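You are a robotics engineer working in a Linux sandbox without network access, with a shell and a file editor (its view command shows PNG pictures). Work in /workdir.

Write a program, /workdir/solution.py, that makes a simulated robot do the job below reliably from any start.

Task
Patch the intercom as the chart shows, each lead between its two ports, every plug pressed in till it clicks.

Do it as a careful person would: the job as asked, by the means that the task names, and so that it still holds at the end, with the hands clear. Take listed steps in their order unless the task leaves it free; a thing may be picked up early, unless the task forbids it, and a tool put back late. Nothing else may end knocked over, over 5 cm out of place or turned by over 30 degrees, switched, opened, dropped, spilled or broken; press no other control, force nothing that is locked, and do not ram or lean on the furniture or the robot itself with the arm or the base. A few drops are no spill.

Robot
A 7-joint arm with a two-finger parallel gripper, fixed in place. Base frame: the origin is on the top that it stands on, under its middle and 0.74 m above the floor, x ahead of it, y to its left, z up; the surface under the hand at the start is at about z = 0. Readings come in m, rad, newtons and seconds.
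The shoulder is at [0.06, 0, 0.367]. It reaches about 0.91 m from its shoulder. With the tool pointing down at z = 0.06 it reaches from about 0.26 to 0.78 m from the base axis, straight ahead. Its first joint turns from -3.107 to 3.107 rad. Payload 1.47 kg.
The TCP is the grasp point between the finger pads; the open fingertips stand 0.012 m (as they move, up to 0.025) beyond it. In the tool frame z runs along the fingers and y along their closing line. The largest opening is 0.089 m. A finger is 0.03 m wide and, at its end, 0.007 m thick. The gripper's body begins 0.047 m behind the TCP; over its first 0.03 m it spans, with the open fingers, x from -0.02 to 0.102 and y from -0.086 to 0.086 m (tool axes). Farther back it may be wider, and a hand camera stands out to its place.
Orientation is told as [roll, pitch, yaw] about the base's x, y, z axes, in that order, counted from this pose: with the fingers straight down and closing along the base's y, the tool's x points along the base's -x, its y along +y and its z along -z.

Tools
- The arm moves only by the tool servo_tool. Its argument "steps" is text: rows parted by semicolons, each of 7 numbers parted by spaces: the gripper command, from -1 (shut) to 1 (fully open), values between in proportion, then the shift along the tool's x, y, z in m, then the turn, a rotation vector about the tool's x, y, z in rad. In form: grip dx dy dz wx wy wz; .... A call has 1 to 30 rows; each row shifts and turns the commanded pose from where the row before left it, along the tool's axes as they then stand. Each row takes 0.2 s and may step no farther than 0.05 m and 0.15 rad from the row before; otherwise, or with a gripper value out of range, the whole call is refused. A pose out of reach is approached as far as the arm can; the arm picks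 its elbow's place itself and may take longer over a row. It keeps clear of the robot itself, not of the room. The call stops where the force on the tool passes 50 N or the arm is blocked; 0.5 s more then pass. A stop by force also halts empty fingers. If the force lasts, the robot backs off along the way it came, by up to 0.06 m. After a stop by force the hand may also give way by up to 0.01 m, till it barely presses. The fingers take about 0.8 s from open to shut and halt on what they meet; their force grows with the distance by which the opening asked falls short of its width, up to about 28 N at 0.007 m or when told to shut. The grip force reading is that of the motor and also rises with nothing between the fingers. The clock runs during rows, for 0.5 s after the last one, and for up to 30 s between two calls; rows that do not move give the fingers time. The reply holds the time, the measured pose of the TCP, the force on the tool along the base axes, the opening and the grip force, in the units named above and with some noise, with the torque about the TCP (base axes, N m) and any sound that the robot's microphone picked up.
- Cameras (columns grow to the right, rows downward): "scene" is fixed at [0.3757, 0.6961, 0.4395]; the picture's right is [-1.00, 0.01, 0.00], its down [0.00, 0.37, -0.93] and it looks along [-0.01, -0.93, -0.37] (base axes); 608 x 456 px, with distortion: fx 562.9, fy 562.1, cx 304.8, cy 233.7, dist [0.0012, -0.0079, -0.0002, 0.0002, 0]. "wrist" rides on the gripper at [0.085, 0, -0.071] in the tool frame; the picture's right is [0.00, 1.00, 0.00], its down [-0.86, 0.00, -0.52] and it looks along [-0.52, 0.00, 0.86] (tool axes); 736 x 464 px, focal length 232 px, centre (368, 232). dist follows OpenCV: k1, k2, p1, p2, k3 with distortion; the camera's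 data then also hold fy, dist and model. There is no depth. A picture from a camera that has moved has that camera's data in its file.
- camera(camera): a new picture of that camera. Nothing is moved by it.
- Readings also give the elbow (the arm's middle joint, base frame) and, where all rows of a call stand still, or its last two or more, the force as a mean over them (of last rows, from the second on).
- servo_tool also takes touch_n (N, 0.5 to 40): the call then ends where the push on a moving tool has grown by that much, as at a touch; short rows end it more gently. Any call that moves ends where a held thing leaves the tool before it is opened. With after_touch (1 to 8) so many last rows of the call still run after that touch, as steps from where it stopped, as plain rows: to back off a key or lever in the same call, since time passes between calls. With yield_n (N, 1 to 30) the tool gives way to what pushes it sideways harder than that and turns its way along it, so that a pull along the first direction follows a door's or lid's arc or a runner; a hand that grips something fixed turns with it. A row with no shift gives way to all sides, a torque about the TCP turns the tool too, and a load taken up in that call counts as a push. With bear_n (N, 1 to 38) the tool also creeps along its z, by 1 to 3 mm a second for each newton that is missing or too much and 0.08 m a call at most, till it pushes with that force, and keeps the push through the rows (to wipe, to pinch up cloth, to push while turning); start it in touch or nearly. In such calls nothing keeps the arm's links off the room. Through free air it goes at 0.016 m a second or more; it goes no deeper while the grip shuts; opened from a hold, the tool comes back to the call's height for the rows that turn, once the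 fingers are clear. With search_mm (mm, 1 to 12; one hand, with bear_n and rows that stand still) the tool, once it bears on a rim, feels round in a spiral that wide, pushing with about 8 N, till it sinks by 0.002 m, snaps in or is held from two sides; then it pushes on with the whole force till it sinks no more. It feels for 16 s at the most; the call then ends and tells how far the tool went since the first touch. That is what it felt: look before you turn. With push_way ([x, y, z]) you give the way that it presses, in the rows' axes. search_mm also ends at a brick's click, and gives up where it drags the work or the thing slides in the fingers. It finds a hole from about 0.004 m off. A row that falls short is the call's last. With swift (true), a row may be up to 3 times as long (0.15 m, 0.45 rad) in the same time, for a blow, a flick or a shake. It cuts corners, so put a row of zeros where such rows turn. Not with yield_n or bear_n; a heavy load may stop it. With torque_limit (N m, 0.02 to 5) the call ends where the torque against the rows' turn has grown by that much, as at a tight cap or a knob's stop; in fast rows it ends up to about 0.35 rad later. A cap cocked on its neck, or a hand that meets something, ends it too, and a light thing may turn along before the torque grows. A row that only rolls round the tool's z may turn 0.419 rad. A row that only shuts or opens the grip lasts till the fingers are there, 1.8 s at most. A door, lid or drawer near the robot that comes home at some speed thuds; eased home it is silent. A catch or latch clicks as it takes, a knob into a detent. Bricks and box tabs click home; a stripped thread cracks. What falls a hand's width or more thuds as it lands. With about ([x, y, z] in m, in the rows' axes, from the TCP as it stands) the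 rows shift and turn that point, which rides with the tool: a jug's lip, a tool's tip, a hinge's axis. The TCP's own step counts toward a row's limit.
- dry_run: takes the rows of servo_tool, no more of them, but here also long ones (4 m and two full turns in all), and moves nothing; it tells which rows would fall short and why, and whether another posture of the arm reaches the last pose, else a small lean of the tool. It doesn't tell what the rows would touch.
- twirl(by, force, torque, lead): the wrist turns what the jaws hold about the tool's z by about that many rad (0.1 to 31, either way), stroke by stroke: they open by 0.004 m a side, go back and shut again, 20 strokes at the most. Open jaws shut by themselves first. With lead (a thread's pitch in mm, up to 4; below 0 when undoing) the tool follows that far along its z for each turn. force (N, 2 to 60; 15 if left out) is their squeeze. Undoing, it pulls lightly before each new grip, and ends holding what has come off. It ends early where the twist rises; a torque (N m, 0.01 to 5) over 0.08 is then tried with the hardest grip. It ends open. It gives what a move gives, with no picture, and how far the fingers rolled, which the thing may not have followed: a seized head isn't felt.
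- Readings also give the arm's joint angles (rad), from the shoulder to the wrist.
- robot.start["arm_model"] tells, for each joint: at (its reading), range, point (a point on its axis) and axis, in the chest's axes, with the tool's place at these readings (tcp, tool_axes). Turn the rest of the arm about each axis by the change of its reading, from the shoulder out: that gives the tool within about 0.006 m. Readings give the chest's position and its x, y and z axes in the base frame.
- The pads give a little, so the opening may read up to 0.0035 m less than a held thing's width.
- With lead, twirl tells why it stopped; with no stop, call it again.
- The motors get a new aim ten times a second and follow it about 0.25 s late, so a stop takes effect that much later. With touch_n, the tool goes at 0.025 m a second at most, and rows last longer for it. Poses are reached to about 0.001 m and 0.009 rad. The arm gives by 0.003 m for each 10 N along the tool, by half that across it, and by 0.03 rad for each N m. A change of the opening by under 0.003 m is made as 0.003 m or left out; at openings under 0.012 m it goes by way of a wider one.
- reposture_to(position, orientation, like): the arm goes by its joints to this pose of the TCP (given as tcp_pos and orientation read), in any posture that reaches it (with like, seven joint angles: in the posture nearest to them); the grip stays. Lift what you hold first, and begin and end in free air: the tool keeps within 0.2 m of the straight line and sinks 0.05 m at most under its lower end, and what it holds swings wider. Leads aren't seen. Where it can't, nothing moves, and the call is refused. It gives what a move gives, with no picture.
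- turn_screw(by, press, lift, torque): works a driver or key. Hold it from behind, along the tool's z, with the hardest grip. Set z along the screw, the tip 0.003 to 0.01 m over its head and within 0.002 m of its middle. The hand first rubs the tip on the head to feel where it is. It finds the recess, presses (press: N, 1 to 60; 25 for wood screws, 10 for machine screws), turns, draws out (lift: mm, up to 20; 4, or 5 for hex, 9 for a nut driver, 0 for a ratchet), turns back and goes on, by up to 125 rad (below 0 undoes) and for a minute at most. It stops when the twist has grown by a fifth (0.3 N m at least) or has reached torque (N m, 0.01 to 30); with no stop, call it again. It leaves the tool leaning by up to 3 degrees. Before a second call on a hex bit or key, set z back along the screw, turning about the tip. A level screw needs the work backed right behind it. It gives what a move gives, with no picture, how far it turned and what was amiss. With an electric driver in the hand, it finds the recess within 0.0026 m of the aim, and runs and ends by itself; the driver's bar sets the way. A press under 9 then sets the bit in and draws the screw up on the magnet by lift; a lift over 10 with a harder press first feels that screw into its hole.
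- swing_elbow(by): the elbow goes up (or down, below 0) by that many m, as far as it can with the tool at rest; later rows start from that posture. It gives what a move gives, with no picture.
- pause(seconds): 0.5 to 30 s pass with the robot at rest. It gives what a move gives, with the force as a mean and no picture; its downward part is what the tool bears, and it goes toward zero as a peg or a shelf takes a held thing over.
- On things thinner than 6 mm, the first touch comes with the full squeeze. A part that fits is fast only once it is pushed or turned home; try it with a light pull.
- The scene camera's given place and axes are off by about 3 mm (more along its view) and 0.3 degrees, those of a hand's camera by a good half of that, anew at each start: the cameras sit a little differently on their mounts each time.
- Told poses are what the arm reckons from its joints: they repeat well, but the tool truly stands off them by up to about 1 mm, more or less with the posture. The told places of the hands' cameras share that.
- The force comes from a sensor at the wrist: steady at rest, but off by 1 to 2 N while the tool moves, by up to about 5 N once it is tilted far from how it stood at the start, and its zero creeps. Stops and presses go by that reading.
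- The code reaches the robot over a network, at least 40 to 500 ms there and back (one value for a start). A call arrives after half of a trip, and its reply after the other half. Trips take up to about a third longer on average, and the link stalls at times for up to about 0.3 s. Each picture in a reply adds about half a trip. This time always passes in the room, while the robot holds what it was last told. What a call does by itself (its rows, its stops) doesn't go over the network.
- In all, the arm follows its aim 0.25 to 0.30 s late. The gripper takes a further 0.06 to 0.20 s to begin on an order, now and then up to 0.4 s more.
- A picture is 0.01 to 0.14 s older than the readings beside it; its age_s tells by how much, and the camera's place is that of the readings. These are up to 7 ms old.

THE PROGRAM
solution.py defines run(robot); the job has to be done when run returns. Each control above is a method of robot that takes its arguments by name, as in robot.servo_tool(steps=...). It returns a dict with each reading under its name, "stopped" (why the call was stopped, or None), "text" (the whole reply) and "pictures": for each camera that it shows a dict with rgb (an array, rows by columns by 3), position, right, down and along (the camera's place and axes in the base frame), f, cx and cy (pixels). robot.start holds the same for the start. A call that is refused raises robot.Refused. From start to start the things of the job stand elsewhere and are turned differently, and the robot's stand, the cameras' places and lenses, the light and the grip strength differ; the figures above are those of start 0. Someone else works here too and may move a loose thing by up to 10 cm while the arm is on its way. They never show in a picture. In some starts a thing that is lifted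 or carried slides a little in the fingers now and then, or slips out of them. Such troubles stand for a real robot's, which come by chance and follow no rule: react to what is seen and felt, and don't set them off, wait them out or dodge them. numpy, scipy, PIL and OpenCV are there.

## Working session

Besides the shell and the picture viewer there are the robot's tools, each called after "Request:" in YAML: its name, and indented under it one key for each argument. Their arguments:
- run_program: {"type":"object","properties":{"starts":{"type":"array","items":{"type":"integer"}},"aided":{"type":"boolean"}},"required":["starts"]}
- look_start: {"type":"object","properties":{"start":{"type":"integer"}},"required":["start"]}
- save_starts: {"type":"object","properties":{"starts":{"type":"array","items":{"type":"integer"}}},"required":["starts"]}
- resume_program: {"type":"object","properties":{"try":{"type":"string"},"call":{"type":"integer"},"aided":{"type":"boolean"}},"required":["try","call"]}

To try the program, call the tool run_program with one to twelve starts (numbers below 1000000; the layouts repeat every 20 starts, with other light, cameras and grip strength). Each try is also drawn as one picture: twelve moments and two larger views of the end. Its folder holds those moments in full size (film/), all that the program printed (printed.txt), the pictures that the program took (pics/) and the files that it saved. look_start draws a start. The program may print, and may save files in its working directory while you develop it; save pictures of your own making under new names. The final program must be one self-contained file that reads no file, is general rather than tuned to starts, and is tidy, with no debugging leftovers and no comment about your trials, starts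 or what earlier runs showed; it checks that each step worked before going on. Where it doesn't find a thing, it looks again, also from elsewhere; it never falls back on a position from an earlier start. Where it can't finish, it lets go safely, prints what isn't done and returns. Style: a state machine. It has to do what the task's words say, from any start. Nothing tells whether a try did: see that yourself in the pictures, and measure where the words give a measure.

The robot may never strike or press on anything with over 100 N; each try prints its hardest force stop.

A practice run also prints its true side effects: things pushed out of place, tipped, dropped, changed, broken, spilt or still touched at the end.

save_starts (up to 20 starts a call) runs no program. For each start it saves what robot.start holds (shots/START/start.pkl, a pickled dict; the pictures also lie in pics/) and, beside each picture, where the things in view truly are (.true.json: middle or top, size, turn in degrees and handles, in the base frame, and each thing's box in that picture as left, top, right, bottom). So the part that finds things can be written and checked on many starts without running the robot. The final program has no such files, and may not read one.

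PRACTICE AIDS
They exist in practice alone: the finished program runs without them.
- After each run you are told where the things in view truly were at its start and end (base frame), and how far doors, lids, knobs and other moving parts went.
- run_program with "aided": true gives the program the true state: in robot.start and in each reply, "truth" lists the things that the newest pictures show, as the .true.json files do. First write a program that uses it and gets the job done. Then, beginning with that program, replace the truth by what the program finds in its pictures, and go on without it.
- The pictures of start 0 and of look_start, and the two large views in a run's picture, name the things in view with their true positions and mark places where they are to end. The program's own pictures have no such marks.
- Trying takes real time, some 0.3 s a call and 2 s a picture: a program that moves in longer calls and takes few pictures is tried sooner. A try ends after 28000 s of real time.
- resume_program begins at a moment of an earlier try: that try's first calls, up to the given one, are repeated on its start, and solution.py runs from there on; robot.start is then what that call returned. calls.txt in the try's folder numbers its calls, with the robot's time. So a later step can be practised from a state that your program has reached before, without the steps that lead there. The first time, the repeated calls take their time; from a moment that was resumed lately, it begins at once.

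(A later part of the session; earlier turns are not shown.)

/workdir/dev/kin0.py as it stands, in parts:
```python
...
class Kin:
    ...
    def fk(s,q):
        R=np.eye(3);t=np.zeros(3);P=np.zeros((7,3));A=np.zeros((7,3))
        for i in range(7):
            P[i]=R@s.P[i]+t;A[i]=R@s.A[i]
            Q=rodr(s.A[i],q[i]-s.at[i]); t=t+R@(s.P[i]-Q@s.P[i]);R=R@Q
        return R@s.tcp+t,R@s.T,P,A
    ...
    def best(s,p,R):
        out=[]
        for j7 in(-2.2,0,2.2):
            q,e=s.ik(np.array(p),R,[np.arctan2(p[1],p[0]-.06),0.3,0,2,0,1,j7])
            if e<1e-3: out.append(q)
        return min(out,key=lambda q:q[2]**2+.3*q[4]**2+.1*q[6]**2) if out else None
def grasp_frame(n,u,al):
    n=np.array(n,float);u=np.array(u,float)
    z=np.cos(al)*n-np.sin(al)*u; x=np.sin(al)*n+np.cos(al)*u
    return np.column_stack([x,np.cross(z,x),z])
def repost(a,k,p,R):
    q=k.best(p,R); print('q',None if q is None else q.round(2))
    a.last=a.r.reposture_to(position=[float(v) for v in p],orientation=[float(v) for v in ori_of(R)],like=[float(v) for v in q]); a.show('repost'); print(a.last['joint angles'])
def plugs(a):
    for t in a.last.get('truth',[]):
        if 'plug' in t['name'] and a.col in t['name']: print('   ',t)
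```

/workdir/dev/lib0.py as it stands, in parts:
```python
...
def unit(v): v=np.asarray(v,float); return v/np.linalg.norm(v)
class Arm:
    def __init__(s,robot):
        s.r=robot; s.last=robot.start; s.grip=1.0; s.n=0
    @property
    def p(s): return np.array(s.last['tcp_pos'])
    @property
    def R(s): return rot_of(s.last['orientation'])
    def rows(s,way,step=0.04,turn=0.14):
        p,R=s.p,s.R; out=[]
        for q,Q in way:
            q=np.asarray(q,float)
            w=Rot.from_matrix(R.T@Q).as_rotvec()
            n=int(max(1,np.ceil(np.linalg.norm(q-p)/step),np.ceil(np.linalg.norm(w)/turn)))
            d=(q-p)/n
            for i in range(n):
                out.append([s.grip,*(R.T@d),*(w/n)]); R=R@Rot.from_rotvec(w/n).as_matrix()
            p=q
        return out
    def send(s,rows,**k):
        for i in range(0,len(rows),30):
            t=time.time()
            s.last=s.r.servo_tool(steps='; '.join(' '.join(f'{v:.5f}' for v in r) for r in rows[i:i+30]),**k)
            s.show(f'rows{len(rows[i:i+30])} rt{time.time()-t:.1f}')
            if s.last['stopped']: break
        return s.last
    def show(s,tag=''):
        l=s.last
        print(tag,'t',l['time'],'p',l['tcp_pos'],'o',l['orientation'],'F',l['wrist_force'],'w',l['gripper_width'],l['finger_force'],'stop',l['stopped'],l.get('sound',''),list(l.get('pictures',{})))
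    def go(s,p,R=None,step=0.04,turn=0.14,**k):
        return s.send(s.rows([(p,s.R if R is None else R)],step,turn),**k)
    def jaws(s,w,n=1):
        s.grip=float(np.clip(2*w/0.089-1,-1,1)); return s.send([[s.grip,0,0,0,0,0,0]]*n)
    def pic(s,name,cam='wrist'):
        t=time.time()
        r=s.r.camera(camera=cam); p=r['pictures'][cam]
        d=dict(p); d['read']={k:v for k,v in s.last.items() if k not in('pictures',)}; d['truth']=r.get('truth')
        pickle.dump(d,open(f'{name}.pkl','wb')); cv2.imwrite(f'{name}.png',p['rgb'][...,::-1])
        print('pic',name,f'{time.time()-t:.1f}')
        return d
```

```bash
cd /workdir/dev; cat > mont.py <<'E'
import sys,cv2,numpy as np,glob
# mont.py dir cols scale name[:x0,y0,x1,y1] ...
d=sys.argv[1]; d=sorted(glob.glob(f'/workdir/runs/{d}*'))[-1] if not d.startswith('/') else d
cols=int(sys.argv[2]); sc=float(sys.argv[3]); ims=[]
for a in sys.argv[4:]:
    n,*c=a.split(':')
    for f in sorted(glob.glob(f'{d}/{n}.png')):
        im=cv2.imread(f)
        if c: x0,y0,x1,y1=map(int,c[0].split(',')); im=im[y0:y1,x0:x1]
        im=cv2.resize(im,None,fx=sc,fy=sc,interpolation=cv2.INTER_CUBIC if sc>1 else cv2.INTER_AREA)
        im=cv2.convertScaleAbs(im,alpha=min(2.0,max(1,220/np.percentile(im,98))))
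        cv2.putText(im,f.split('/')[-1][:-4],(3,14),0,0.5,(0,255,255),1); ims.append(im)
H=max(i.shape[0] for i in ims);W=max(i.shape[1] for i in ims)
rows=-(-len(ims)//cols); o=np.zeros((rows*H,cols*W,3),np.uint8)
for i,im in enumerate(ims): o[i//cols*H:i//cols*H+im.shape[0],i%cols*W:i%cols*W+im.shape[1]]=im
cv2.imwrite('/workdir/dev/v.png',o)
E
python3 mont.py 004 3 1 c1:168,64,568,464 c3:168,64,568,464 c4s:100,0,500,400
```

```text
(no output)
```

View /workdir/dev/v.png

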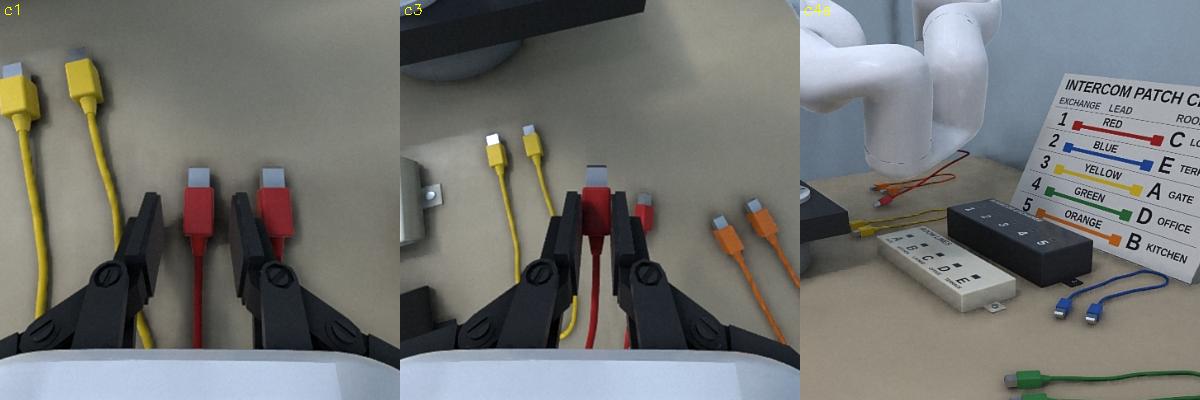

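```bash
cd /workdir; cat >> dev/kin0.py <<'E'
def jmove(a,k,p,R,q1=None,n=8,**kw):
    q0=np.array(a.last['joint angles']); q1=k.best(np.array(p),R) if q1 is None else q1
    p0=a.p; way=[]
    for t in np.linspace(0,1,n+1)[1:-1]:
        x,Q,_,_=k.fk(q0+(q1-q0)*t); way.append((p0+(np.array(p)-p0)*t,Q))
    way.append((p,R)); a.send(a.rows(way),**kw); print(a.last['joint angles'],q1.round(2))
E
cat dev/lib0.py dev/kin0.py > solution.py; cat >> solution.py <<'E'
def run(robot):
    a=Arm(robot); k=Kin(robot.start); a.col='blue'
    Z=np.array([0,0,1.]); a.grip=2*0.036/0.089-1
    al=np.radians(45); ang=np.radians(-147); n=np.array([np.cos(ang),np.sin(ang),0]); c=np.array([0.343,-0.442,0.007])
    R=grasp_frame(n,Z,al)
    front=c+n*(0.0245-0.014)
    c1=front-n*0.022; c1[2]=0.001
    tcp=c1+0.015*R[:,0]-0.025*R[:,2]
    repost(a,k,tcp+[0,0,0.15],R)
    a.go(tcp+[0,0,0.02],R); a.go(tcp,R,step=0.005); a.jaws(0)
    a.go(tcp+[0,0,0.10],R); a.pic('c3'); plugs(a)
    Rw=grasp_frame([0,1,0],Z,np.pi/2)
    jmove(a,k,[0.36,-0.38,0.13],Rw); a.pic('c4'); plugs(a);a.pic('c4s','scene')
    z=0.055+0.025+0.002
    a.go([0.36,-0.38,z],Rw); a.pic('c5'); plugs(a)
    a.go([0.36,-0.33,z],Rw,step=0.003,touch_n=2); a.pic('c6'); plugs(a)
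    y=a.p[1]
    for i in range(1,8):
        a.go([0.36,y+0.004*i,z],Rw,step=0.002); print(a.last['torque']); a.pic(f'd{i}'); plugs(a)
        if abs(a.last['wrist_force'][1])>25: break
    a.pic('ds','scene')
    a.go([0.36,a.p[1]-0.02,z],Rw); a.pic('d9'); plugs(a)
E
```

```text
(no output)
```

Request:
run_program:
  starts: [4]
  aided: true

```text
start 4: the program ran to its end; ended at 43 s after 31 calls; force stops 0; side effects: ic blue lead b is still touched; ic blue lead is still touched; picture: runs/005_start4/film.png
truly, at the start (base frame, m): red patch lead middle [0.437, 0.109, 0.003]; red plug middle [0.332, 0.159, 0.007], turned -105.0 degrees; red plug middle [0.321, 0.118, 0.007], turned -105.0 degrees; blue patch lead middle [0.438, -0.399, 0.003]; blue plug middle [0.32, -0.407, 0.007], turned -57.0 degrees; blue plug middle [0.343, -0.442, 0.007], turned -57.0 degrees; yellow patch lead middle [0.338, 0.049, 0.003]; yellow plug middle [0.223, 0.067, 0.007], turned -89.0 degrees; yellow plug middle [0.224, 0.025, 0.007], turned -89.0 degrees; green patch lead middle [0.267, -0.588, 0.003]; green plug middle [0.178, -0.513, 0.007], turned -119.0 degrees; green plug middle [0.157, -0.55, 0.007], turned -119.0 degrees; orange patch lead middle [0.487, 0.282, 0.003]; orange plug middle [0.37, 0.284, 0.007], turned -81.0 degrees; orange plug middle [0.377, 0.243, 0.007], turned -81.0 degrees; patch chart middle [0.602, -0.238, 0.133], turned -86.0 degrees
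truly, at the end (base frame, m): red patch lead middle [0.437, 0.109, 0.003]; red plug middle [0.332, 0.159, 0.007], turned -105.0 degrees; red plug middle [0.321, 0.118, 0.007], turned -105.0 degrees; blue patch lead middle [0.299, -0.376, 0.053]; blue plug middle [0.408, -0.414, 0.009], turned 104.0 degrees; blue plug middle [0.361, -0.349, 0.049], turned -179.0 degrees; yellow patch lead middle [0.338, 0.049, 0.003]; yellow plug middle [0.223, 0.067, 0.007], turned -89.0 degrees; yellow plug middle [0.224, 0.025, 0.007], turned -89.0 degrees; green patch lead middle [0.267, -0.588, 0.003]; green plug middle [0.178, -0.513, 0.007], turned -119.0 degrees; green plug middle [0.157, -0.55, 0.007], turned -119.0 degrees; orange patch lead middle [0.487, 0.282, 0.003]; orange plug middle [0.37, 0.284, 0.007], turned -81.0 degrees; orange plug middle [0.377, 0.243, 0.007], turned -81.0 degrees; patch chart middle [0.602, -0.238, 0.133], turned -86.0 degrees
e plug', 'centre': [0.408, -0.415, 0.009], 'size': [0.016, 0.014, 0.049], 'yaw': 112.0, 'tilt': 80, 'foot_top_z': [-0.002, 0.02]}
    {'name': 'blue plug', 'centre': [0.361, -0.344, 0.05], 'size': [0.016, 0.014, 0.049], 'yaw': -180.0, 'tilt': 15, 'foot_top_z': [0.024, 0.075]}
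rows1 rt2.0 t 33.5 p [0.3605, -0.3352, 0.0811] o [-0.003, 0.005, -1.569] F [0.1, -7.6, 0.5] w 0.0159 27.7 stop None  []
[-0.34, -0.06, 0.01]
pic d4 1.3
    {'name': 'blue plug', 'centre': [0.408, -0.415, 0.009], 'size': [0.016, 0.014, 0.049], 'yaw': 112.0, 'tilt': 79, 'foot_top_z': [-0.003, 0.021]}
    {'name': 'blue plug', 'centre': [0.361, -0.344, 0.05], 'size': [0.016, 0.014, 0.049], 'yaw': -180.0, 'tilt': 13, 'foot_top_z': [0.024, 0.075]}
rows3 rt3.3 t 35.6 p [0.36, -0.3296, 0.0822] o [0.007, -0.004, -1.567] F [0.4, -6.9, 0.1] w 0.0159 28.0 stop None  []
[-0.19, -0.11, -0.02]
pic d5 1.5
    {'name': 'blue plug', 'centre': [0.408, -0.413, 0.009], 'size': [0.016, 0.014, 0.049], 'yaw': 103.0, 'tilt': 78, 'foot_top_z': [-0.003, 0.021]}
    {'name': 'blue plug', 'centre': [0.361, -0.342, 0.051], 'size': [0.016, 0.014, 0.049], 'yaw': -180.0, 'tilt': 1, 'foot_top_z': [0.026, 0.076]}
rows2 rt3.1 t 37.5 p [0.36, -0.3295, 0.0822] o [0.003, -0.002, -1.573] F [1.7, -10.1, -1.8] w 0.0159 27.9 stop None  []
[-0.29, -0.13, 0.03]
pic d6 1.8
    {'name': 'blue plug', 'centre': [0.408, -0.413, 0.009], 'size': [0.016, 0.014, 0.049], 'yaw': 102.0, 'tilt': 78, 'foot_top_z': [-0.003, 0.021]}
    {'name': 'blue plug', 'centre': [0.36, -0.342, 0.051], 'size': [0.016, 0.014, 0.049], 'yaw': 180.0, 'tilt': 1, 'foot_top_z': [0.026, 0.076]}
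rows4 rt3.5 t 39.9 p [0.3597, -0.3271, 0.0834] o [-0.002, -0.002, -1.576] F [-0.3, -14.3, 0.6] w 0.0159 27.9 stop None  []
[-0.43, -0.05, 0.02]
pic d7 1.8
    {'name': 'blue plug', 'centre': [0.408, -0.413, 0.009], 'size': [0.016, 0.014, 0.049], 'yaw': 102.0, 'tilt': 79, 'foot_top_z': [-0.003, 0.021]}
    {'name': 'blue plug', 'centre': [0.36, -0.342, 0.053], 'size': [0.016, 0.014, 0.049], 'yaw': 180.0, 'tilt': 10, 'foot_top_z': [0.027, 0.078]}
pic ds 2.3
rows1 rt2.9 t 42.1 p [0.3606, -0.3344, 0.0801] o [-0.004, 0.026, -1.56] F [-0.3, 3.4, 5.3] w 0.0159 27.8 stop None  []
pic d9 1.7
    {'name': 'blue plug', 'centre': [0.408, -0.414, 0.009], 'size': [0.016, 0.014, 0.049], 'yaw': 104.0, 'tilt': 80, 'foot_top_z': [-0.002, 0.02]}
    {'name': 'blue plug', 'centre': [0.361, -0.349, 0.049], 'size': [0.016, 0.014, 0.049], 'yaw': -179.0, 'tilt': 10, 'foot_top_z': [0.024, 0.074]}
```

```bash
cd /workdir; grep -v '^pic' $(ls -d runs/* | tail -1)/printed.txt | sed "s/'size[^]]*\], //; s/'name': //" | cut -c1-150
```

```text
q [-0.59  0.57 -0.11  1.82 -0.75  1.17  2.33]
repost t 2.0 p [0.3585, -0.4321, 0.1788] o [0.0, 0.782, 0.572] F [0.4, 0.1, -0.3] w 0.0888 0.1 stop None  []
[-0.56, 0.572, -0.148, 1.817, -0.733, 1.155, 2.318]
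rows4 rt1.7 t 3.8 p [0.3581, -0.4321, 0.0498] o [0.002, 0.793, 0.579] F [0.4, 0.0, -0.8] w 0.0355 0.0 stop None  []
rows5 rt1.5 t 5.8 p [0.3588, -0.4315, 0.0289] o [-0.003, 0.78, 0.576] F [0.1, 0.2, -0.7] w 0.0355 0.0 stop None  []
rows1 rt2.1 t 7.5 p [0.3587, -0.4316, 0.0291] o [-0.005, 0.78, 0.576] F [0.0, 0.0, -0.1] w 0.0159 27.9 stop None  []
rows3 rt2.8 t 9.0 p [0.3587, -0.4316, 0.1294] o [0.004, 0.785, 0.576] F [-0.3, -0.3, -0.8] w 0.0159 27.7 stop None  []
    {'blue plug', 'centre': [0.318, -0.405, 0.009], 'yaw': -57.0, 'tilt': 90, 'foot_top_z': [0.0, 0.018]}
    {'blue plug', 'centre': [0.343, -0.443, 0.107], 'yaw': -57.0, 'tilt': 90, 'foot_top_z': [0.1, 0.115]}
rows30 rt16.8 t 16.7 p [0.3602, -0.3859, 0.13] o [-0.052, -0.028, -1.944] F [0.1, 0.1, -0.3] w 0.0159 27.8 stop None  []
rows3 rt4.1 t 18.2 p [0.36, -0.3807, 0.1295] o [0.004, 0.002, -1.569] F [-0.5, 0.0, -0.1] w 0.0159 28.1 stop None  []
[-1.691, 0.534, 0.794, 2.155, -0.604, 0.684, -2.054] [-0.9   0.37  0.    2.19 -0.    0.58 -2.47]
    {'blue plug', 'centre': [0.365, -0.434, 0.01], 'yaw': 130.0, 'tilt': 89, 'foot_top_z': [0.0, 0.02]}
    {'blue plug', 'centre': [0.36, -0.383, 0.1], 'yaw': 179.0, 'tilt': 45, 'foot_top_z': [0.078, 0.122]}
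rows2 rt2.7 t 20.8 p [0.3602, -0.3803, 0.0822] o [-0.002, -0.007, -1.571] F [-0.1, 0.0, 0.3] w 0.0159 27.4 stop None  []
    {'blue plug', 'centre': [0.381, -0.427, 0.009], 'yaw': 147.0, 'tilt': 90, 'foot_top_z': [0.0, 0.018]}
    {'blue plug', 'centre': [0.361, -0.383, 0.053], 'yaw': 179.0, 'tilt': 45, 'foot_top_z': [0.03, 0.075]}
rows17 rt7.5 t 24.6 p [0.3605, -0.3511, 0.0817] o [-0.002, -0.007, -1.571] F [0.3, -0.4, 0.1] w 0.0159 27.6 stop stopped in row 12: the force on the t
    {'blue plug', 'centre': [0.405, -0.42, 0.008], 'yaw': 128.0, 'tilt': 90, 'foot_top_z': [0.0, 0.015]}
    {'blue plug', 'centre': [0.361, -0.354, 0.052], 'yaw': 179.0, 'tilt': 45, 'foot_top_z': [0.03, 0.075]}
rows3 rt3.1 t 26.7 p [0.3593, -0.3507, 0.0834] o [-0.002, -0.004, -1.574] F [0.2, -4.7, -0.7] w 0.0159 27.8 stop None  []
[-0.28, -0.03, 0.03]
    {'blue plug', 'centre': [0.406, -0.42, 0.008], 'yaw': 128.0, 'tilt': 90, 'foot_top_z': [0.0, 0.015]}
    {'blue plug', 'centre': [0.36, -0.353, 0.054], 'yaw': 179.0, 'tilt': 45, 'foot_top_z': [0.032, 0.076]}
rows4 rt3.8 t 29.0 p [0.3595, -0.3485, 0.0855] o [0.005, -0.014, -1.574] F [-0.8, -11.0, 2.0] w 0.0159 27.3 stop None  []
[-0.52, 0.04, 0.02]
    {'blue plug', 'centre': [0.406, -0.42, 0.008], 'yaw': 127.0, 'tilt': 90, 'foot_top_z': [0.0, 0.016]}
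    {'blue plug', 'centre': [0.36, -0.352, 0.056], 'yaw': 180.0, 'tilt': 40, 'foot_top_z': [0.032, 0.079]}
rows6 rt5.1 t 31.8 p [0.3605, -0.3357, 0.0808] o [-0.003, 0.005, -1.569] F [-0.5, -7.5, 2.0] w 0.0159 27.3 stop None  []
[-0.38, -0.03, 0.0]
    {'blue plug', 'centre': [0.408, -0.415, 0.009], 'yaw': 112.0, 'tilt': 80, 'foot_top_z': [-0.002, 0.02]}
    {'blue plug', 'centre': [0.361, -0.344, 0.05], 'yaw': -180.0, 'tilt': 15, 'foot_top_z': [0.024, 0.075]}
rows1 rt2.0 t 33.5 p [0.3605, -0.3352, 0.0811] o [-0.003, 0.005, -1.569] F [0.1, -7.6, 0.5] w 0.0159 27.7 stop None  []
[-0.34, -0.06, 0.01]
    {'blue plug', 'centre': [0.408, -0.415, 0.009], 'yaw': 112.0, 'tilt': 79, 'foot_top_z': [-0.003, 0.021]}
    {'blue plug', 'centre': [0.361, -0.344, 0.05], 'yaw': -180.0, 'tilt': 13, 'foot_top_z': [0.024, 0.075]}
rows3 rt3.3 t 35.6 p [0.36, -0.3296, 0.0822] o [0.007, -0.004, -1.567] F [0.4, -6.9, 0.1] w 0.0159 28.0 stop None  []
[-0.19, -0.11, -0.02]
    {'blue plug', 'centre': [0.408, -0.413, 0.009], 'yaw': 103.0, 'tilt': 78, 'foot_top_z': [-0.003, 0.021]}
    {'blue plug', 'centre': [0.361, -0.342, 0.051], 'yaw': -180.0, 'tilt': 1, 'foot_top_z': [0.026, 0.076]}
rows2 rt3.1 t 37.5 p [0.36, -0.3295, 0.0822] o [0.003, -0.002, -1.573] F [1.7, -10.1, -1.8] w 0.0159 27.9 stop None  []
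[-0.29, -0.13, 0.03]
    {'blue plug', 'centre': [0.408, -0.413, 0.009], 'yaw': 102.0, 'tilt': 78, 'foot_top_z': [-0.003, 0.021]}
    {'blue plug', 'centre': [0.36, -0.342, 0.051], 'yaw': 180.0, 'tilt': 1, 'foot_top_z': [0.026, 0.076]}
rows4 rt3.5 t 39.9 p [0.3597, -0.3271, 0.0834] o [-0.002, -0.002, -1.576] F [-0.3, -14.3, 0.6] w 0.0159 27.9 stop None  []
[-0.43, -0.05, 0.02]
    {'blue plug', 'centre': [0.408, -0.413, 0.009], 'yaw': 102.0, 'tilt': 79, 'foot_top_z': [-0.003, 0.021]}
    {'blue plug', 'centre': [0.36, -0.342, 0.053], 'yaw': 180.0, 'tilt': 10, 'foot_top_z': [0.027, 0.078]}
rows1 rt2.9 t 42.1 p [0.3606, -0.3344, 0.0801] o [-0.004, 0.026, -1.56] F [-0.3, 3.4, 5.3] w 0.0159 27.8 stop None  []
    {'blue plug', 'centre': [0.408, -0.414, 0.009], 'yaw': 104.0, 'tilt': 80, 'foot_top_z': [-0.002, 0.02]}
    {'blue plug', 'centre': [0.361, -0.349, 0.049], 'yaw': -179.0, 'tilt': 10, 'foot_top_z': [0.024, 0.074]}
```

```bash
cd /workdir/dev; python3 mont.py 005 4 1 c4s:200,100,600,400 ds:200,100,600,400 c4:168,124,568,424 d5:168,124,568,424
```

```text
(no output)
```

View /workdir/dev/v.png

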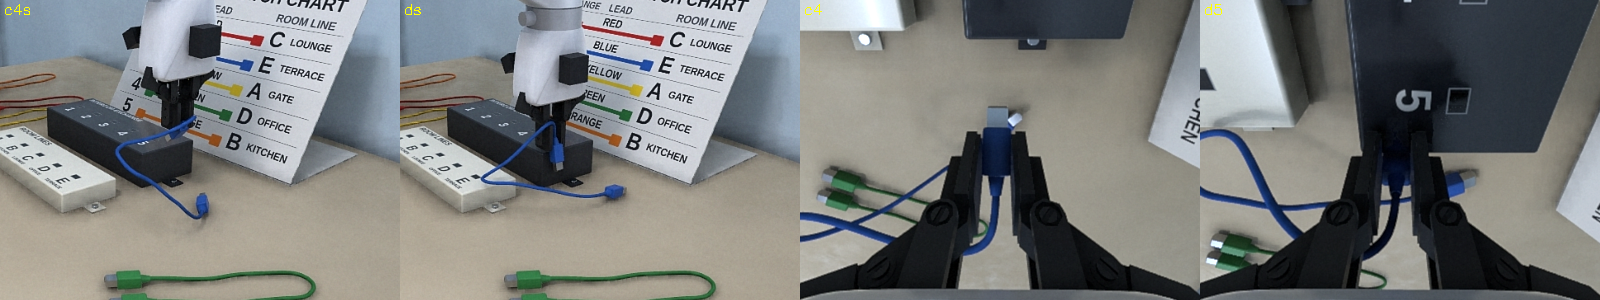

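```bash
cd /workdir; python3 - <<'E'
s=open('dev/lib0.py').read()
s=s.replace("s.grip=1.0; s.n=0","s.grip=1.0 if s.last['gripper_width']>0.08 else -1.0 if s.last['finger_force']>5 else 2*s.last['gripper_width']/0.089-1; s.sync()\n    def sync(s): s.cp,s.cR=s.p,s.R")
s=s.replace("p,R=s.p,s.R; out=[]","p,R=s.cp,s.cR; out=[]")
s=s.replace("""            s.show(f'rows{len(rows[i:i+30])} rt{time.time()-t:.1f}')
            if s.last['stopped']: break""","""            for r in rows[i:i+30]: s.cp=s.cp+s.cR@np.array(r[1:4]); s.cR=s.cR@Rot.from_rotvec(r[4:]).as_matrix()
            s.show(f'r{len(rows[i:i+30])} {time.time()-t:.0f}s')
            if s.last['stopped'] or 'bear_n' in k: s.sync(); break""")
s=s.replace("s.R if R is None","s.cR if R is None")
s=s.replace("""print(tag,'t',l['time'],'p',l['tcp_pos'],'o',l['orientation'],'F',l['wrist_force'],'w',l['gripper_width'],l['finger_force'],'stop',l['stopped'],l.get('sound',''),list(l.get('pictures',{})))""",
"""print(tag,'t',l['time'],'p',l['tcp_pos'],'e',((s.p-s.cp)*1000).round(1),'o',l['orientation'],'F',l['wrist_force'],'w',l['gripper_width'],(l['stopped'] or '')[:200],{k:v for k,v in l.items() if k not in KNOWN} or '')""")
s=s.replace("class Arm:","""KNOWN=['stopped', 'text', 'time', 'tcp_pos', 'orientation', 'wrist_force', 'torque', 'gripper_width', 'finger_force', 'joint angles', 'elbow', "joints allow a turn about the tool's z of", 'chest position', 'chest axes', 'truth', 'pictures','mean force']
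class Arm:""")
s=s.replace("        print('pic',name,f'{time.time()-t:.1f}')\n","        s.truth=r.get('truth')\n")
open('dev/lib0.py','w').write(s)
s=open('dev/kin0.py').read()
s=s.replace("a.show('repost')","a.sync(); a.show('repost')")
s=s.replace("""    for t in a.last.get('truth',[]):
        if 'plug' in t['name'] and a.col in t['name']: print('   ',t)""","""    T=[t for t in a.truth if 'plug' in t['name'] and a.col in t['name']]
    print('     ',[(t['centre'],t['yaw'],t['tilt']) for t in T]); return T""")
open('dev/kin0.py','w').write(s)
E
cat > dev/exp3.py <<'E'
Z=np.array([0,0,1.])
def down(yaw): return grasp_frame([np.cos(yaw),np.sin(yaw),0],Z,np.pi/2)
def run(robot):
    a=Arm(robot); k=Kin(robot.start); a.col='blue'
    ang=np.radians(-147); n=np.array([np.cos(ang),np.sin(ang),0]); c=np.array([0.32,-0.407,0.007])
    R=down(ang+np.pi)
    tcp=c-n*0.002; tcp[2]=0.026
    repost(a,k,tcp+[0,0,0.1],R); a.jaws(0.036)
    a.go(tcp+[0,0,0.01],R); a.go(tcp,R,step=0.005); a.jaws(0)
    zc=0.045; z0=zc-0.004+0.019
    a.go([*tcp[:2],z0+0.02],R); a.pic('c3'); plugs(a)
    Rw=down(-np.pi/2); X=0.365; W=-0.3355
    a.send(a.rows([([X,W-0.06,z0+0.01],Rw),([X,W-0.035,z0],Rw)])); a.pic('c4'); plugs(a);a.pic('c4s','scene')
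    a.go([X,W-0.015,z0],Rw,step=0.003,touch_n=2); a.pic('c6'); plugs(a)
    y0=a.p[1]; L=W-y0; print('L',L)
    a.go([X,y0+0.005,z0],Rw,step=0.002)
    for i,ph in enumerate(np.radians([75,60,45,30,15,0])):
        d=L*np.sin(ph)+0.004*np.cos(ph); h=L*np.cos(ph)-0.004*np.sin(ph)+0.004
        pre=0.002+0.004*np.sin(ph)
        a.go([X,W-d+pre,z0+h*0.85],Rw,step=0.002); a.pic(f'd{i}'); plugs(a)
    a.pic('ds','scene')
    a.go(a.p+[0,-0.012,0.0],Rw); a.go(a.p+[0,0,0.03],Rw);a.pic('d9'); plugs(a)
E
cat dev/lib0.py dev/kin0.py dev/exp3.py > solution.py
```

```text
(no output)
```

Request:
run_program:
  starts: [4]
  aided: true

```text
start 4: the program ran to its end; ended at 39 s after 29 calls; force stops 0; side effects: ic blue lead a is still touched; picture: runs/006_start4/film.png
truly, at the start (base frame, m): red patch lead middle [0.437, 0.109, 0.003]; red plug middle [0.332, 0.159, 0.007], turned -105.0 degrees; red plug middle [0.321, 0.118, 0.007], turned -105.0 degrees; blue patch lead middle [0.438, -0.399, 0.003]; blue plug middle [0.32, -0.407, 0.007], turned -57.0 degrees; blue plug middle [0.343, -0.442, 0.007], turned -57.0 degrees; yellow patch lead middle [0.338, 0.049, 0.003]; yellow plug middle [0.223, 0.067, 0.007], turned -89.0 degrees; yellow plug middle [0.224, 0.025, 0.007], turned -89.0 degrees; green patch lead middle [0.267, -0.588, 0.003]; green plug middle [0.178, -0.513, 0.007], turned -119.0 degrees; green plug middle [0.157, -0.55, 0.007], turned -119.0 degrees; orange patch lead middle [0.487, 0.282, 0.003]; orange plug middle [0.37, 0.284, 0.007], turned -81.0 degrees; orange plug middle [0.377, 0.243, 0.007], turned -81.0 degrees; patch chart middle [0.602, -0.238, 0.133], turned -86.0 degrees
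truly, at the end (base frame, m): red patch lead middle [0.437, 0.109, 0.003]; red plug middle [0.332, 0.159, 0.007], turned -105.0 degrees; red plug middle [0.321, 0.118, 0.007], turned -105.0 degrees; blue patch lead middle [0.356, -0.462, 0.031]; blue plug middle [0.366, -0.349, 0.096], turned 180.0 degrees; blue plug middle [0.315, -0.365, 0.007], turned -146.0 degrees; yellow patch lead middle [0.338, 0.049, 0.003]; yellow plug middle [0.223, 0.067, 0.007], turned -89.0 degrees; yellow plug middle [0.224, 0.025, 0.007], turned -89.0 degrees; green patch lead middle [0.267, -0.588, 0.003]; green plug middle [0.178, -0.513, 0.007], turned -119.0 degrees; green plug middle [0.157, -0.55, 0.007], turned -119.0 degrees; orange patch lead middle [0.487, 0.282, 0.003]; orange plug middle [0.37, 0.284, 0.007], turned -81.0 degrees; orange plug middle [0.377, 0.243, 0.007], turned -81.0 degrees; patch chart middle [0.602, -0.238, 0.133], turned -86.0 degrees
 0.0796] e [-1.   0.2 -0.4] o [-0.003, 0.001, -2.569] F [-0.4, 0.1, -0.3] w 0.0159  
      [([0.32, -0.408, 0.061], -57.0, 90), ([0.342, -0.442, 0.007], -56.0, 90)]
r17 11s t 17.5 p [0.365, -0.3702, 0.0599] e [ 0.   0.3 -0.1] o [0.004, 0.007, 1.573] F [-0.3, 0.3, -0.2] w 0.0159  
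      [([0.365, -0.369, 0.041], -180.0, 90), ([0.327, -0.401, 0.007], -156.0, 90)]
r7 4s t 20.8 p [0.3644, -0.3603, 0.06] e [-0.6 -9.8  0. ] o [0.004, 0.006, 1.574] F [-0.6, -0.6, -0.3] w 0.0159 stopped in row 6: the force on the tool changed by as much as was asked; the commanded pose now lies on the row's line, as far along as the tool got {'stopped in row 6': "the force on the tool changed by as much as was asked; the commanded pose now lies on the row's line, as far along as the tool got"}
      [([0.365, -0.359, 0.041], -180.0, 90), ([0.324, -0.392, 0.007], -153.0, 90)]
L 0.02479999999999999
r3 3s t 22.9 p [0.3644, -0.36, 0.0608] e [-0.6 -4.7  0.8] o [-0.005, 0.009, 1.562] F [-1.2, -8.2, -1.5] w 0.0159  
r3 2s t 24.4 p [0.3643, -0.3599, 0.0666] e [-0.7 -5.3  1. ] o [-0.005, 0.01, 1.562] F [-0.1, -9.3, -2.7] w 0.0159  
      [([0.365, -0.359, 0.048], 180.0, 89), ([0.324, -0.391, 0.007], -153.0, 90)]
r3 3s t 26.7 p [0.3646, -0.3601, 0.0718] e [-0.4 -6.6  0.8] o [-0.005, 0.013, 1.56] F [-0.1, -11.1, -2.9] w 0.0159  
      [([0.365, -0.359, 0.053], 180.0, 89), ([0.324, -0.389, 0.007], -153.0, 90)]
r3 4s t 28.8 p [0.3662, -0.3517, 0.0777] e [ 1.2 -0.7  1.8] o [-0.005, -0.002, 1.567] F [-0.2, -1.1, 3.0] w 0.0159  
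      [([0.367, -0.351, 0.059], 180.0, 90), ([0.321, -0.381, 0.007], -150.0, 90)]
r3 3s t 31.1 p [0.3646, -0.3492, 0.0794] e [-0.4 -1.8 -0.6] o [-0.003, 0.003, 1.567] F [0.4, -5.5, -3.3] w 0.0159  
      [([0.365, -0.348, 0.061], 180.0, 90), ([0.32, -0.378, 0.007], -150.0, 90)]
r3 3s t 33.2 p [0.3656, -0.3425, 0.083] e [0.6 0.2 0.1] o [-0.004, -0.004, 1.567] F [-0.3, 0.4, -0.3] w 0.0159  
      [([0.366, -0.342, 0.064], 180.0, 90), ([0.318, -0.372, 0.007], -148.0, 90)]
r3 3s t 35.3 p [0.3653, -0.3378, 0.0846] e [ 0.3 -0.3  0.1] o [-0.004, -0.004, 1.567] F [-0.3, 0.4, 0.0] w 0.0159  
      [([0.366, -0.337, 0.066], 180.0, 90), ([0.316, -0.366, 0.007], -147.0, 90)]
r1 2s t 37.5 p [0.3654, -0.3499, 0.0846] e [ 0.1 -0.1  0. ] o [-0.004, -0.004, 1.567] F [-0.6, 0.5, -0.2] w 0.0159  
r1 2s t 38.7 p [0.365, -0.3494, 0.114] e [-0.4  0.5 -0.6] o [-0.004, -0.004, 1.567] F [-0.4, 0.7, -0.1] w 0.0159  
      [([0.366, -0.349, 0.096], 180.0, 90), ([0.315, -0.365, 0.007], -146.0, 90)]
```

```bash
cd /workdir; cut -c1-170 $(ls -d runs/* | tail -1)/printed.txt; cd dev;  python3 mont.py 006 4 1 c4s:200,100,600,400 ds:200,100,600,400 c4:168,124,568,424 d9:168,124,568,424
```

```text
q [-1.    0.38  0.    2.19 -0.    0.57 -1.57]
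repost t 5.1 p [0.3219, -0.406, 0.1262] e [0. 0. 0.] o [-0.002, 0.001, -2.567] F [0.2, 0.6, 0.0] w 0.0888  
[-1.018, 0.38, 0.019, 2.19, -0.01, 0.572, -1.566]
r1 1s t 6.8 p [0.3219, -0.406, 0.1262] e [0. 0. 0.] o [-0.002, 0.001, -2.567] F [0.3, 0.4, 0.1] w 0.0355  
r3 1s t 8.3 p [0.3214, -0.4063, 0.036] e [-0.3 -0.4  0. ] o [-0.003, 0.001, -2.569] F [0.1, 0.2, 0.1] w 0.0355  
r2 1s t 9.7 p [0.3213, -0.4062, 0.0259] e [-0.4 -0.3 -0.1] o [-0.002, 0.001, -2.569] F [-0.2, 0.2, 0.1] w 0.0355  
r1 1s t 11.4 p [0.3212, -0.4061, 0.0258] e [-0.5 -0.2 -0.2] o [-0.002, 0.001, -2.567] F [-0.1, 0.4, 0.3] w 0.0159  
r2 3s t 12.7 p [0.3207, -0.4057, 0.0796] e [-1.   0.2 -0.4] o [-0.003, 0.001, -2.569] F [-0.4, 0.1, -0.3] w 0.0159  
      [([0.32, -0.408, 0.061], -57.0, 90), ([0.342, -0.442, 0.007], -56.0, 90)]
r17 11s t 17.5 p [0.365, -0.3702, 0.0599] e [ 0.   0.3 -0.1] o [0.004, 0.007, 1.573] F [-0.3, 0.3, -0.2] w 0.0159  
      [([0.365, -0.369, 0.041], -180.0, 90), ([0.327, -0.401, 0.007], -156.0, 90)]
r7 4s t 20.8 p [0.3644, -0.3603, 0.06] e [-0.6 -9.8  0. ] o [0.004, 0.006, 1.574] F [-0.6, -0.6, -0.3] w 0.0159 stopped in row 6: the force on the tool changed by as much
      [([0.365, -0.359, 0.041], -180.0, 90), ([0.324, -0.392, 0.007], -153.0, 90)]
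L 0.02479999999999999
r3 3s t 22.9 p [0.3644, -0.36, 0.0608] e [-0.6 -4.7  0.8] o [-0.005, 0.009, 1.562] F [-1.2, -8.2, -1.5] w 0.0159  
r3 2s t 24.4 p [0.3643, -0.3599, 0.0666] e [-0.7 -5.3  1. ] o [-0.005, 0.01, 1.562] F [-0.1, -9.3, -2.7] w 0.0159  
      [([0.365, -0.359, 0.048], 180.0, 89), ([0.324, -0.391, 0.007], -153.0, 90)]
r3 3s t 26.7 p [0.3646, -0.3601, 0.0718] e [-0.4 -6.6  0.8] o [-0.005, 0.013, 1.56] F [-0.1, -11.1, -2.9] w 0.0159  
      [([0.365, -0.359, 0.053], 180.0, 89), ([0.324, -0.389, 0.007], -153.0, 90)]
r3 4s t 28.8 p [0.3662, -0.3517, 0.0777] e [ 1.2 -0.7  1.8] o [-0.005, -0.002, 1.567] F [-0.2, -1.1, 3.0] w 0.0159  
      [([0.367, -0.351, 0.059], 180.0, 90), ([0.321, -0.381, 0.007], -150.0, 90)]
r3 3s t 31.1 p [0.3646, -0.3492, 0.0794] e [-0.4 -1.8 -0.6] o [-0.003, 0.003, 1.567] F [0.4, -5.5, -3.3] w 0.0159  
      [([0.365, -0.348, 0.061], 180.0, 90), ([0.32, -0.378, 0.007], -150.0, 90)]
r3 3s t 33.2 p [0.3656, -0.3425, 0.083] e [0.6 0.2 0.1] o [-0.004, -0.004, 1.567] F [-0.3, 0.4, -0.3] w 0.0159  
      [([0.366, -0.342, 0.064], 180.0, 90), ([0.318, -0.372, 0.007], -148.0, 90)]
r3 3s t 35.3 p [0.3653, -0.3378, 0.0846] e [ 0.3 -0.3  0.1] o [-0.004, -0.004, 1.567] F [-0.3, 0.4, 0.0] w 0.0159  
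      [([0.366, -0.337, 0.066], 180.0, 90), ([0.316, -0.366, 0.007], -147.0, 90)]
r1 2s t 37.5 p [0.3654, -0.3499, 0.0846] e [ 0.1 -0.1  0. ] o [-0.004, -0.004, 1.567] F [-0.6, 0.5, -0.2] w 0.0159  
r1 2s t 38.7 p [0.365, -0.3494, 0.114] e [-0.4  0.5 -0.6] o [-0.004, -0.004, 1.567] F [-0.4, 0.7, -0.1] w 0.0159  
      [([0.366, -0.349, 0.096], 180.0, 90), ([0.315, -0.365, 0.007], -146.0, 90)]
```

View /workdir/dev/v.png

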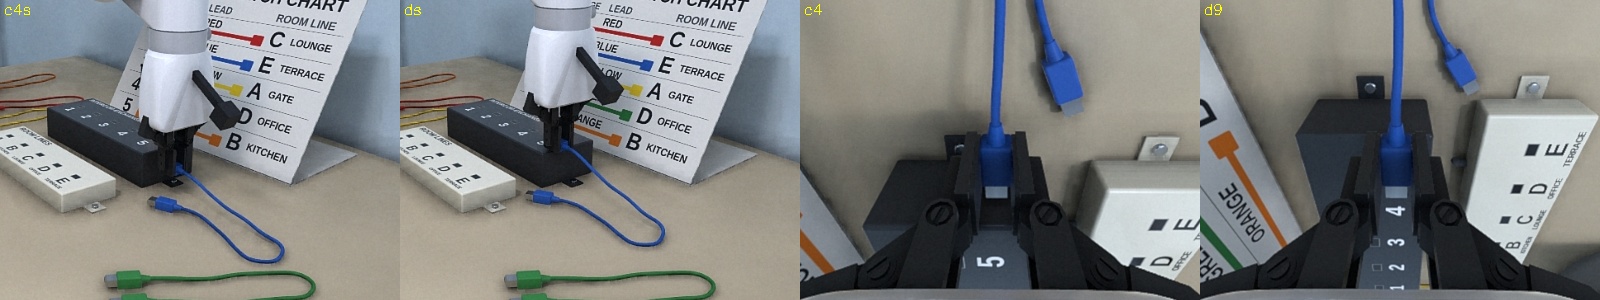

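```bash
cd /workdir; sed -i "s/(l\['stopped'\] or '')\[:200\],{k:v for k,v in l.items() if k not in KNOWN}/(l['stopped'] or '')[:70],{k:v for k,v in l.items() if k not in KNOWN and not k.startswith('stopped')}/" dev/lib0.py
cat > dev/exp4.py <<'E'
Z=np.array([0,0,1.])
def down(yaw): return grasp_frame([np.cos(yaw),np.sin(yaw),0],Z,np.pi/2)
def run(robot):
    a=Arm(robot); a.col='blue'
    X=0.365; W=-0.3355; L=0.0248; zc=0.048
    def pose(ph,be,pre):
        ph,be=np.radians([ph,be])
        R=Rot.from_rotvec([-be,0,0]).as_matrix()@down(-np.pi/2)
        G=np.array([X,W-L*np.sin(ph)-0.004*np.cos(ph)+pre,zc+L*np.cos(ph)-0.004*np.sin(ph)])
        return G-0.0185*R[:,2],R
    p,R=pose(45,45,-0.01)
    a.send(a.rows([(p+[0,-0.01,0.03],R),(p,R)])); a.pic('e0'); plugs(a); a.pic('e0s','scene')
    for i,(ph,be,pre) in enumerate([(45,45,0.005),(35,45,0.007),(25,40,0.007),(20,30,0.006),(15,20,0.005),(10,10,0.004),(0,0,0.004)]):
        a.go(*pose(ph,be,pre),step=0.003,turn=0.06); a.pic(f'd{i}'); plugs(a)
    a.pic('ds','scene')
    a.send(a.rows([(a.cp+[0,-0.012,0.0],a.cR),(a.cp+[0,-0.012,0.04],a.cR)]));a.pic('d8'); plugs(a)
    a.go([0.25,-0.30,0.11],down(0));a.pic('d9'); plugs(a); a.pic('d9s','scene')
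E
cat dev/lib0.py dev/kin0.py dev/exp4.py > solution.py; tail -2 runs/006_start4/calls.txt
```

```text
28 38.7 s servo_tool
29 39.1 s camera
```

Request:
resume_program:
  try: "006_start4"
  call: 29
  aided: true

```text
start 4: the program ran to its end; ended at 65 s after 23 calls; force stops 0; side effects: ic blue lead a is still touched; picture: runs/007_start4/film.png
truly, at the start (base frame, m): red patch lead middle [0.437, 0.109, 0.003]; red plug middle [0.332, 0.159, 0.007], turned -105.0 degrees; red plug middle [0.321, 0.118, 0.007], turned -105.0 degrees; blue patch lead middle [0.438, -0.399, 0.003]; blue plug middle [0.32, -0.407, 0.007], turned -57.0 degrees; blue plug middle [0.343, -0.442, 0.007], turned -57.0 degrees; yellow patch lead middle [0.338, 0.049, 0.003]; yellow plug middle [0.223, 0.067, 0.007], turned -89.0 degrees; yellow plug middle [0.224, 0.025, 0.007], turned -89.0 degrees; green patch lead middle [0.267, -0.588, 0.003]; green plug middle [0.178, -0.513, 0.007], turned -119.0 degrees; green plug middle [0.157, -0.55, 0.007], turned -119.0 degrees; orange patch lead middle [0.487, 0.282, 0.003]; orange plug middle [0.37, 0.284, 0.007], turned -81.0 degrees; orange plug middle [0.377, 0.243, 0.007], turned -81.0 degrees; patch chart middle [0.602, -0.238, 0.133], turned -86.0 degrees
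truly, at the end (base frame, m): red patch lead middle [0.437, 0.109, 0.003]; red plug middle [0.332, 0.159, 0.007], turned -105.0 degrees; red plug middle [0.321, 0.118, 0.007], turned -105.0 degrees; blue patch lead middle [0.377, -0.339, 0.106]; blue plug middle [0.256, -0.301, 0.084], turned -91.0 degrees; blue plug middle [0.317, -0.339, 0.015], turned -88.0 degrees; yellow patch lead middle [0.338, 0.049, 0.003]; yellow plug middle [0.223, 0.067, 0.007], turned -89.0 degrees; yellow plug middle [0.224, 0.025, 0.007], turned -89.0 degrees; green patch lead middle [0.267, -0.588, 0.003]; green plug middle [0.178, -0.513, 0.007], turned -119.0 degrees; green plug middle [0.157, -0.55, 0.007], turned -119.0 degrees; orange patch lead middle [0.487, 0.282, 0.003]; orange plug middle [0.37, 0.284, 0.007], turned -81.0 degrees; orange plug middle [0.377, 0.243, 0.007], turned -81.0 degrees; patch chart middle [0.602, -0.238, 0.133], turned -86.0 degrees
r7 5s t 41.6 p [0.3651, -0.3528, 0.0758] e [ 0.1 -0.   0. ] o [0.0, 0.787, 1.572] F [0.1, 0.3, -0.5] w 0.0159  
      [([0.366, -0.365, 0.061], 180.0, 45), ([0.313, -0.365, 0.008], -156.0, 84)]
r6 4s t 44.8 p [0.3644, -0.3407, 0.076] e [-0.6 -2.9  0.2] o [-0.002, 0.794, 1.566] F [0.7, -6.7, -2.0] w 0.0159  
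      [([0.365, -0.353, 0.062], 180.0, 45), ([0.313, -0.364, 0.009], -154.0, 79)]
r2 2s t 46.7 p [0.3636, -0.3403, 0.0791] e [-1.4 -7.4 -0. ] o [-0.003, 0.804, 1.56] F [1.7, -14.7, -3.6] w 0.0159  
      [([0.364, -0.353, 0.065], 180.0, 44), ([0.313, -0.363, 0.009], -154.0, 77)]
r2 2s t 48.6 p [0.363, -0.3389, 0.0838] e [-2.  -8.2  0.8] o [-0.01, 0.722, 1.557] F [0.0, -15.9, -2.4] w 0.0159  
      [([0.364, -0.352, 0.068], 180.0, 40), ([0.313, -0.363, 0.01], -154.0, 75)]
r3 4s t 50.9 p [0.3628, -0.3404, 0.0872] e [-2.2 -7.9  1.2] o [-0.002, 0.548, 1.558] F [-0.6, -14.1, -2.5] w 0.0159  
      [([0.364, -0.353, 0.068], 180.0, 42), ([0.313, -0.363, 0.01], -154.0, 75)]
r3 2s t 53.0 p [0.363, -0.343, 0.0897] e [-2.  -8.5  1.4] o [-0.007, 0.379, 1.558] F [-1.5, -14.7, -1.3] w 0.0159  
      [([0.364, -0.353, 0.069], 180.0, 45), ([0.313, -0.364, 0.009], -154.0, 77)]
r3 3s t 55.0 p [0.3634, -0.3448, 0.0924] e [-1.6 -8.3  2.5] o [-0.003, 0.199, 1.562] F [-1.6, -13.8, 0.0] w 0.0159  
      [([0.364, -0.353, 0.069], 180.0, 45), ([0.313, -0.363, 0.009], -154.0, 77)]
r3 3s t 57.1 p [0.364, -0.3454, 0.0953] e [-1.  -9.9  4. ] o [-0.004, 0.033, 1.56] F [-2.2, -13.2, 2.2] w 0.0159  
      [([0.365, -0.353, 0.07], 180.0, 42), ([0.313, -0.363, 0.01], -154.0, 75)]
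r3 2s t 59.7 p [0.3649, -0.3466, 0.1312] e [-0.1  0.9 -0.1] o [0.002, 0.005, 1.571] F [-0.3, 0.5, 0.2] w 0.0159  
      [([0.365, -0.353, 0.105], 180.0, 44), ([0.313, -0.363, 0.01], -154.0, 73)]
r12 7s t 63.6 p [0.2492, -0.3, 0.1098] e [-0.8 -0.  -0.2] o [0.002, 0.002, 3.142] F [-0.2, 0.4, -0.2] w 0.0159  
      [([0.255, -0.301, 0.084], -91.0, 44), ([0.317, -0.339, 0.015], -88.0, 59)]
```

```bash
cd /workdir; ls runs; cut -c1-170 $(ls -d runs/* | tail -1)/printed.txt | head -12; cd dev;  python3 mont.py 007 4 1 ds:200,100,600,400 d9s:150,100,550,400 d8:168,124,568,424 d9:168,124,568,424
```

```text
002_start4
003_start4
004_start4
005_start4
006_start4
007_start4
r7 5s t 41.6 p [0.3651, -0.3528, 0.0758] e [ 0.1 -0.   0. ] o [0.0, 0.787, 1.572] F [0.1, 0.3, -0.5] w 0.0159  
      [([0.366, -0.365, 0.061], 180.0, 45), ([0.313, -0.365, 0.008], -156.0, 84)]
r6 4s t 44.8 p [0.3644, -0.3407, 0.076] e [-0.6 -2.9  0.2] o [-0.002, 0.794, 1.566] F [0.7, -6.7, -2.0] w 0.0159  
      [([0.365, -0.353, 0.062], 180.0, 45), ([0.313, -0.364, 0.009], -154.0, 79)]
r2 2s t 46.7 p [0.3636, -0.3403, 0.0791] e [-1.4 -7.4 -0. ] o [-0.003, 0.804, 1.56] F [1.7, -14.7, -3.6] w 0.0159  
      [([0.364, -0.353, 0.065], 180.0, 44), ([0.313, -0.363, 0.009], -154.0, 77)]
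r2 2s t 48.6 p [0.363, -0.3389, 0.0838] e [-2.  -8.2  0.8] o [-0.01, 0.722, 1.557] F [0.0, -15.9, -2.4] w 0.0159  
      [([0.364, -0.352, 0.068], 180.0, 40), ([0.313, -0.363, 0.01], -154.0, 75)]
r3 4s t 50.9 p [0.3628, -0.3404, 0.0872] e [-2.2 -7.9  1.2] o [-0.002, 0.548, 1.558] F [-0.6, -14.1, -2.5] w 0.0159  
      [([0.364, -0.353, 0.068], 180.0, 42), ([0.313, -0.363, 0.01], -154.0, 75)]
r3 2s t 53.0 p [0.363, -0.343, 0.0897] e [-2.  -8.5  1.4] o [-0.007, 0.379, 1.558] F [-1.5, -14.7, -1.3] w 0.0159  
      [([0.364, -0.353, 0.069], 180.0, 45), ([0.313, -0.364, 0.009], -154.0, 77)]
```

View /workdir/dev/v.png

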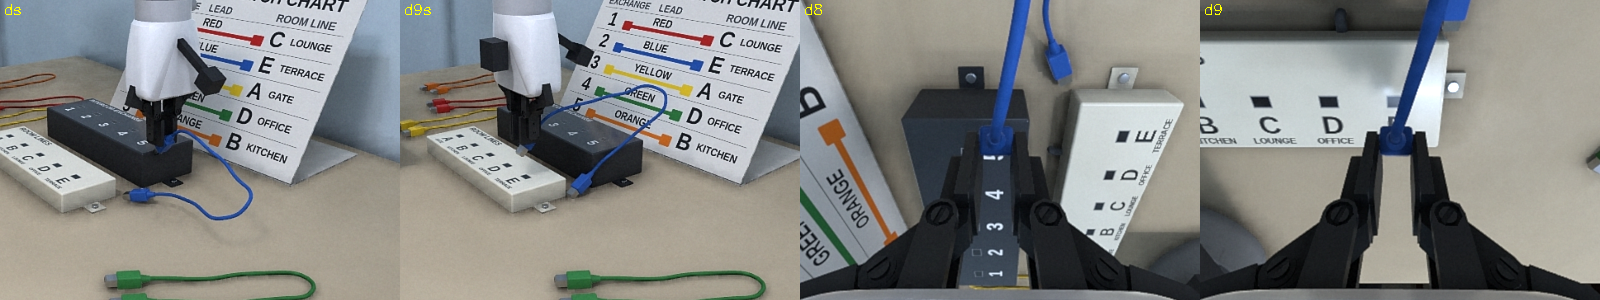

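```bash
cd /workdir; cat > dev/exp4.py <<'E'
Z=np.array([0,0,1.])
def down(yaw): return grasp_frame([np.cos(yaw),np.sin(yaw),0],Z,np.pi/2)
def run(robot):
    a=Arm(robot); a.col='blue'
    X=0.365; W=-0.3355; L=0.0248; zc=0.046
    def pose(ph,be,pre):
        ph,be=np.radians([ph,be])
        R=Rot.from_rotvec([-be,0,0]).as_matrix()@down(-np.pi/2)
        G=np.array([X,W-L*np.sin(ph)-0.004*np.cos(ph)+pre,zc+L*np.cos(ph)-0.004*np.sin(ph)])
        return G-0.0185*R[:,2],R
    p,R=pose(45,45,-0.01)
    a.send(a.rows([(p+[0,-0.01,0.03],R),(p,R)]))
    for i,(ph,be,pre) in enumerate([(35,45,0.010),(25,30,0.010),(15,15,0.009),(5,0,0.008),(0,0,0.008)]):
        a.go(*pose(ph,be,pre),step=0.003,turn=0.08); a.pic(f'd{i}'); plugs(a)
    a.pic('ds','scene')
    a.send(a.rows([(a.cp+[0,-0.016,0.0],a.cR),(a.cp+[0,-0.016,0.04],a.cR)]));a.pic('d8'); plugs(a)
    a.go([0.25,-0.30,0.10],down(0));a.pic('d9'); plugs(a); a.pic('d9s','scene')
E
cat dev/lib0.py dev/kin0.py dev/exp4.py > solution.py
```

```text
(no output)
```

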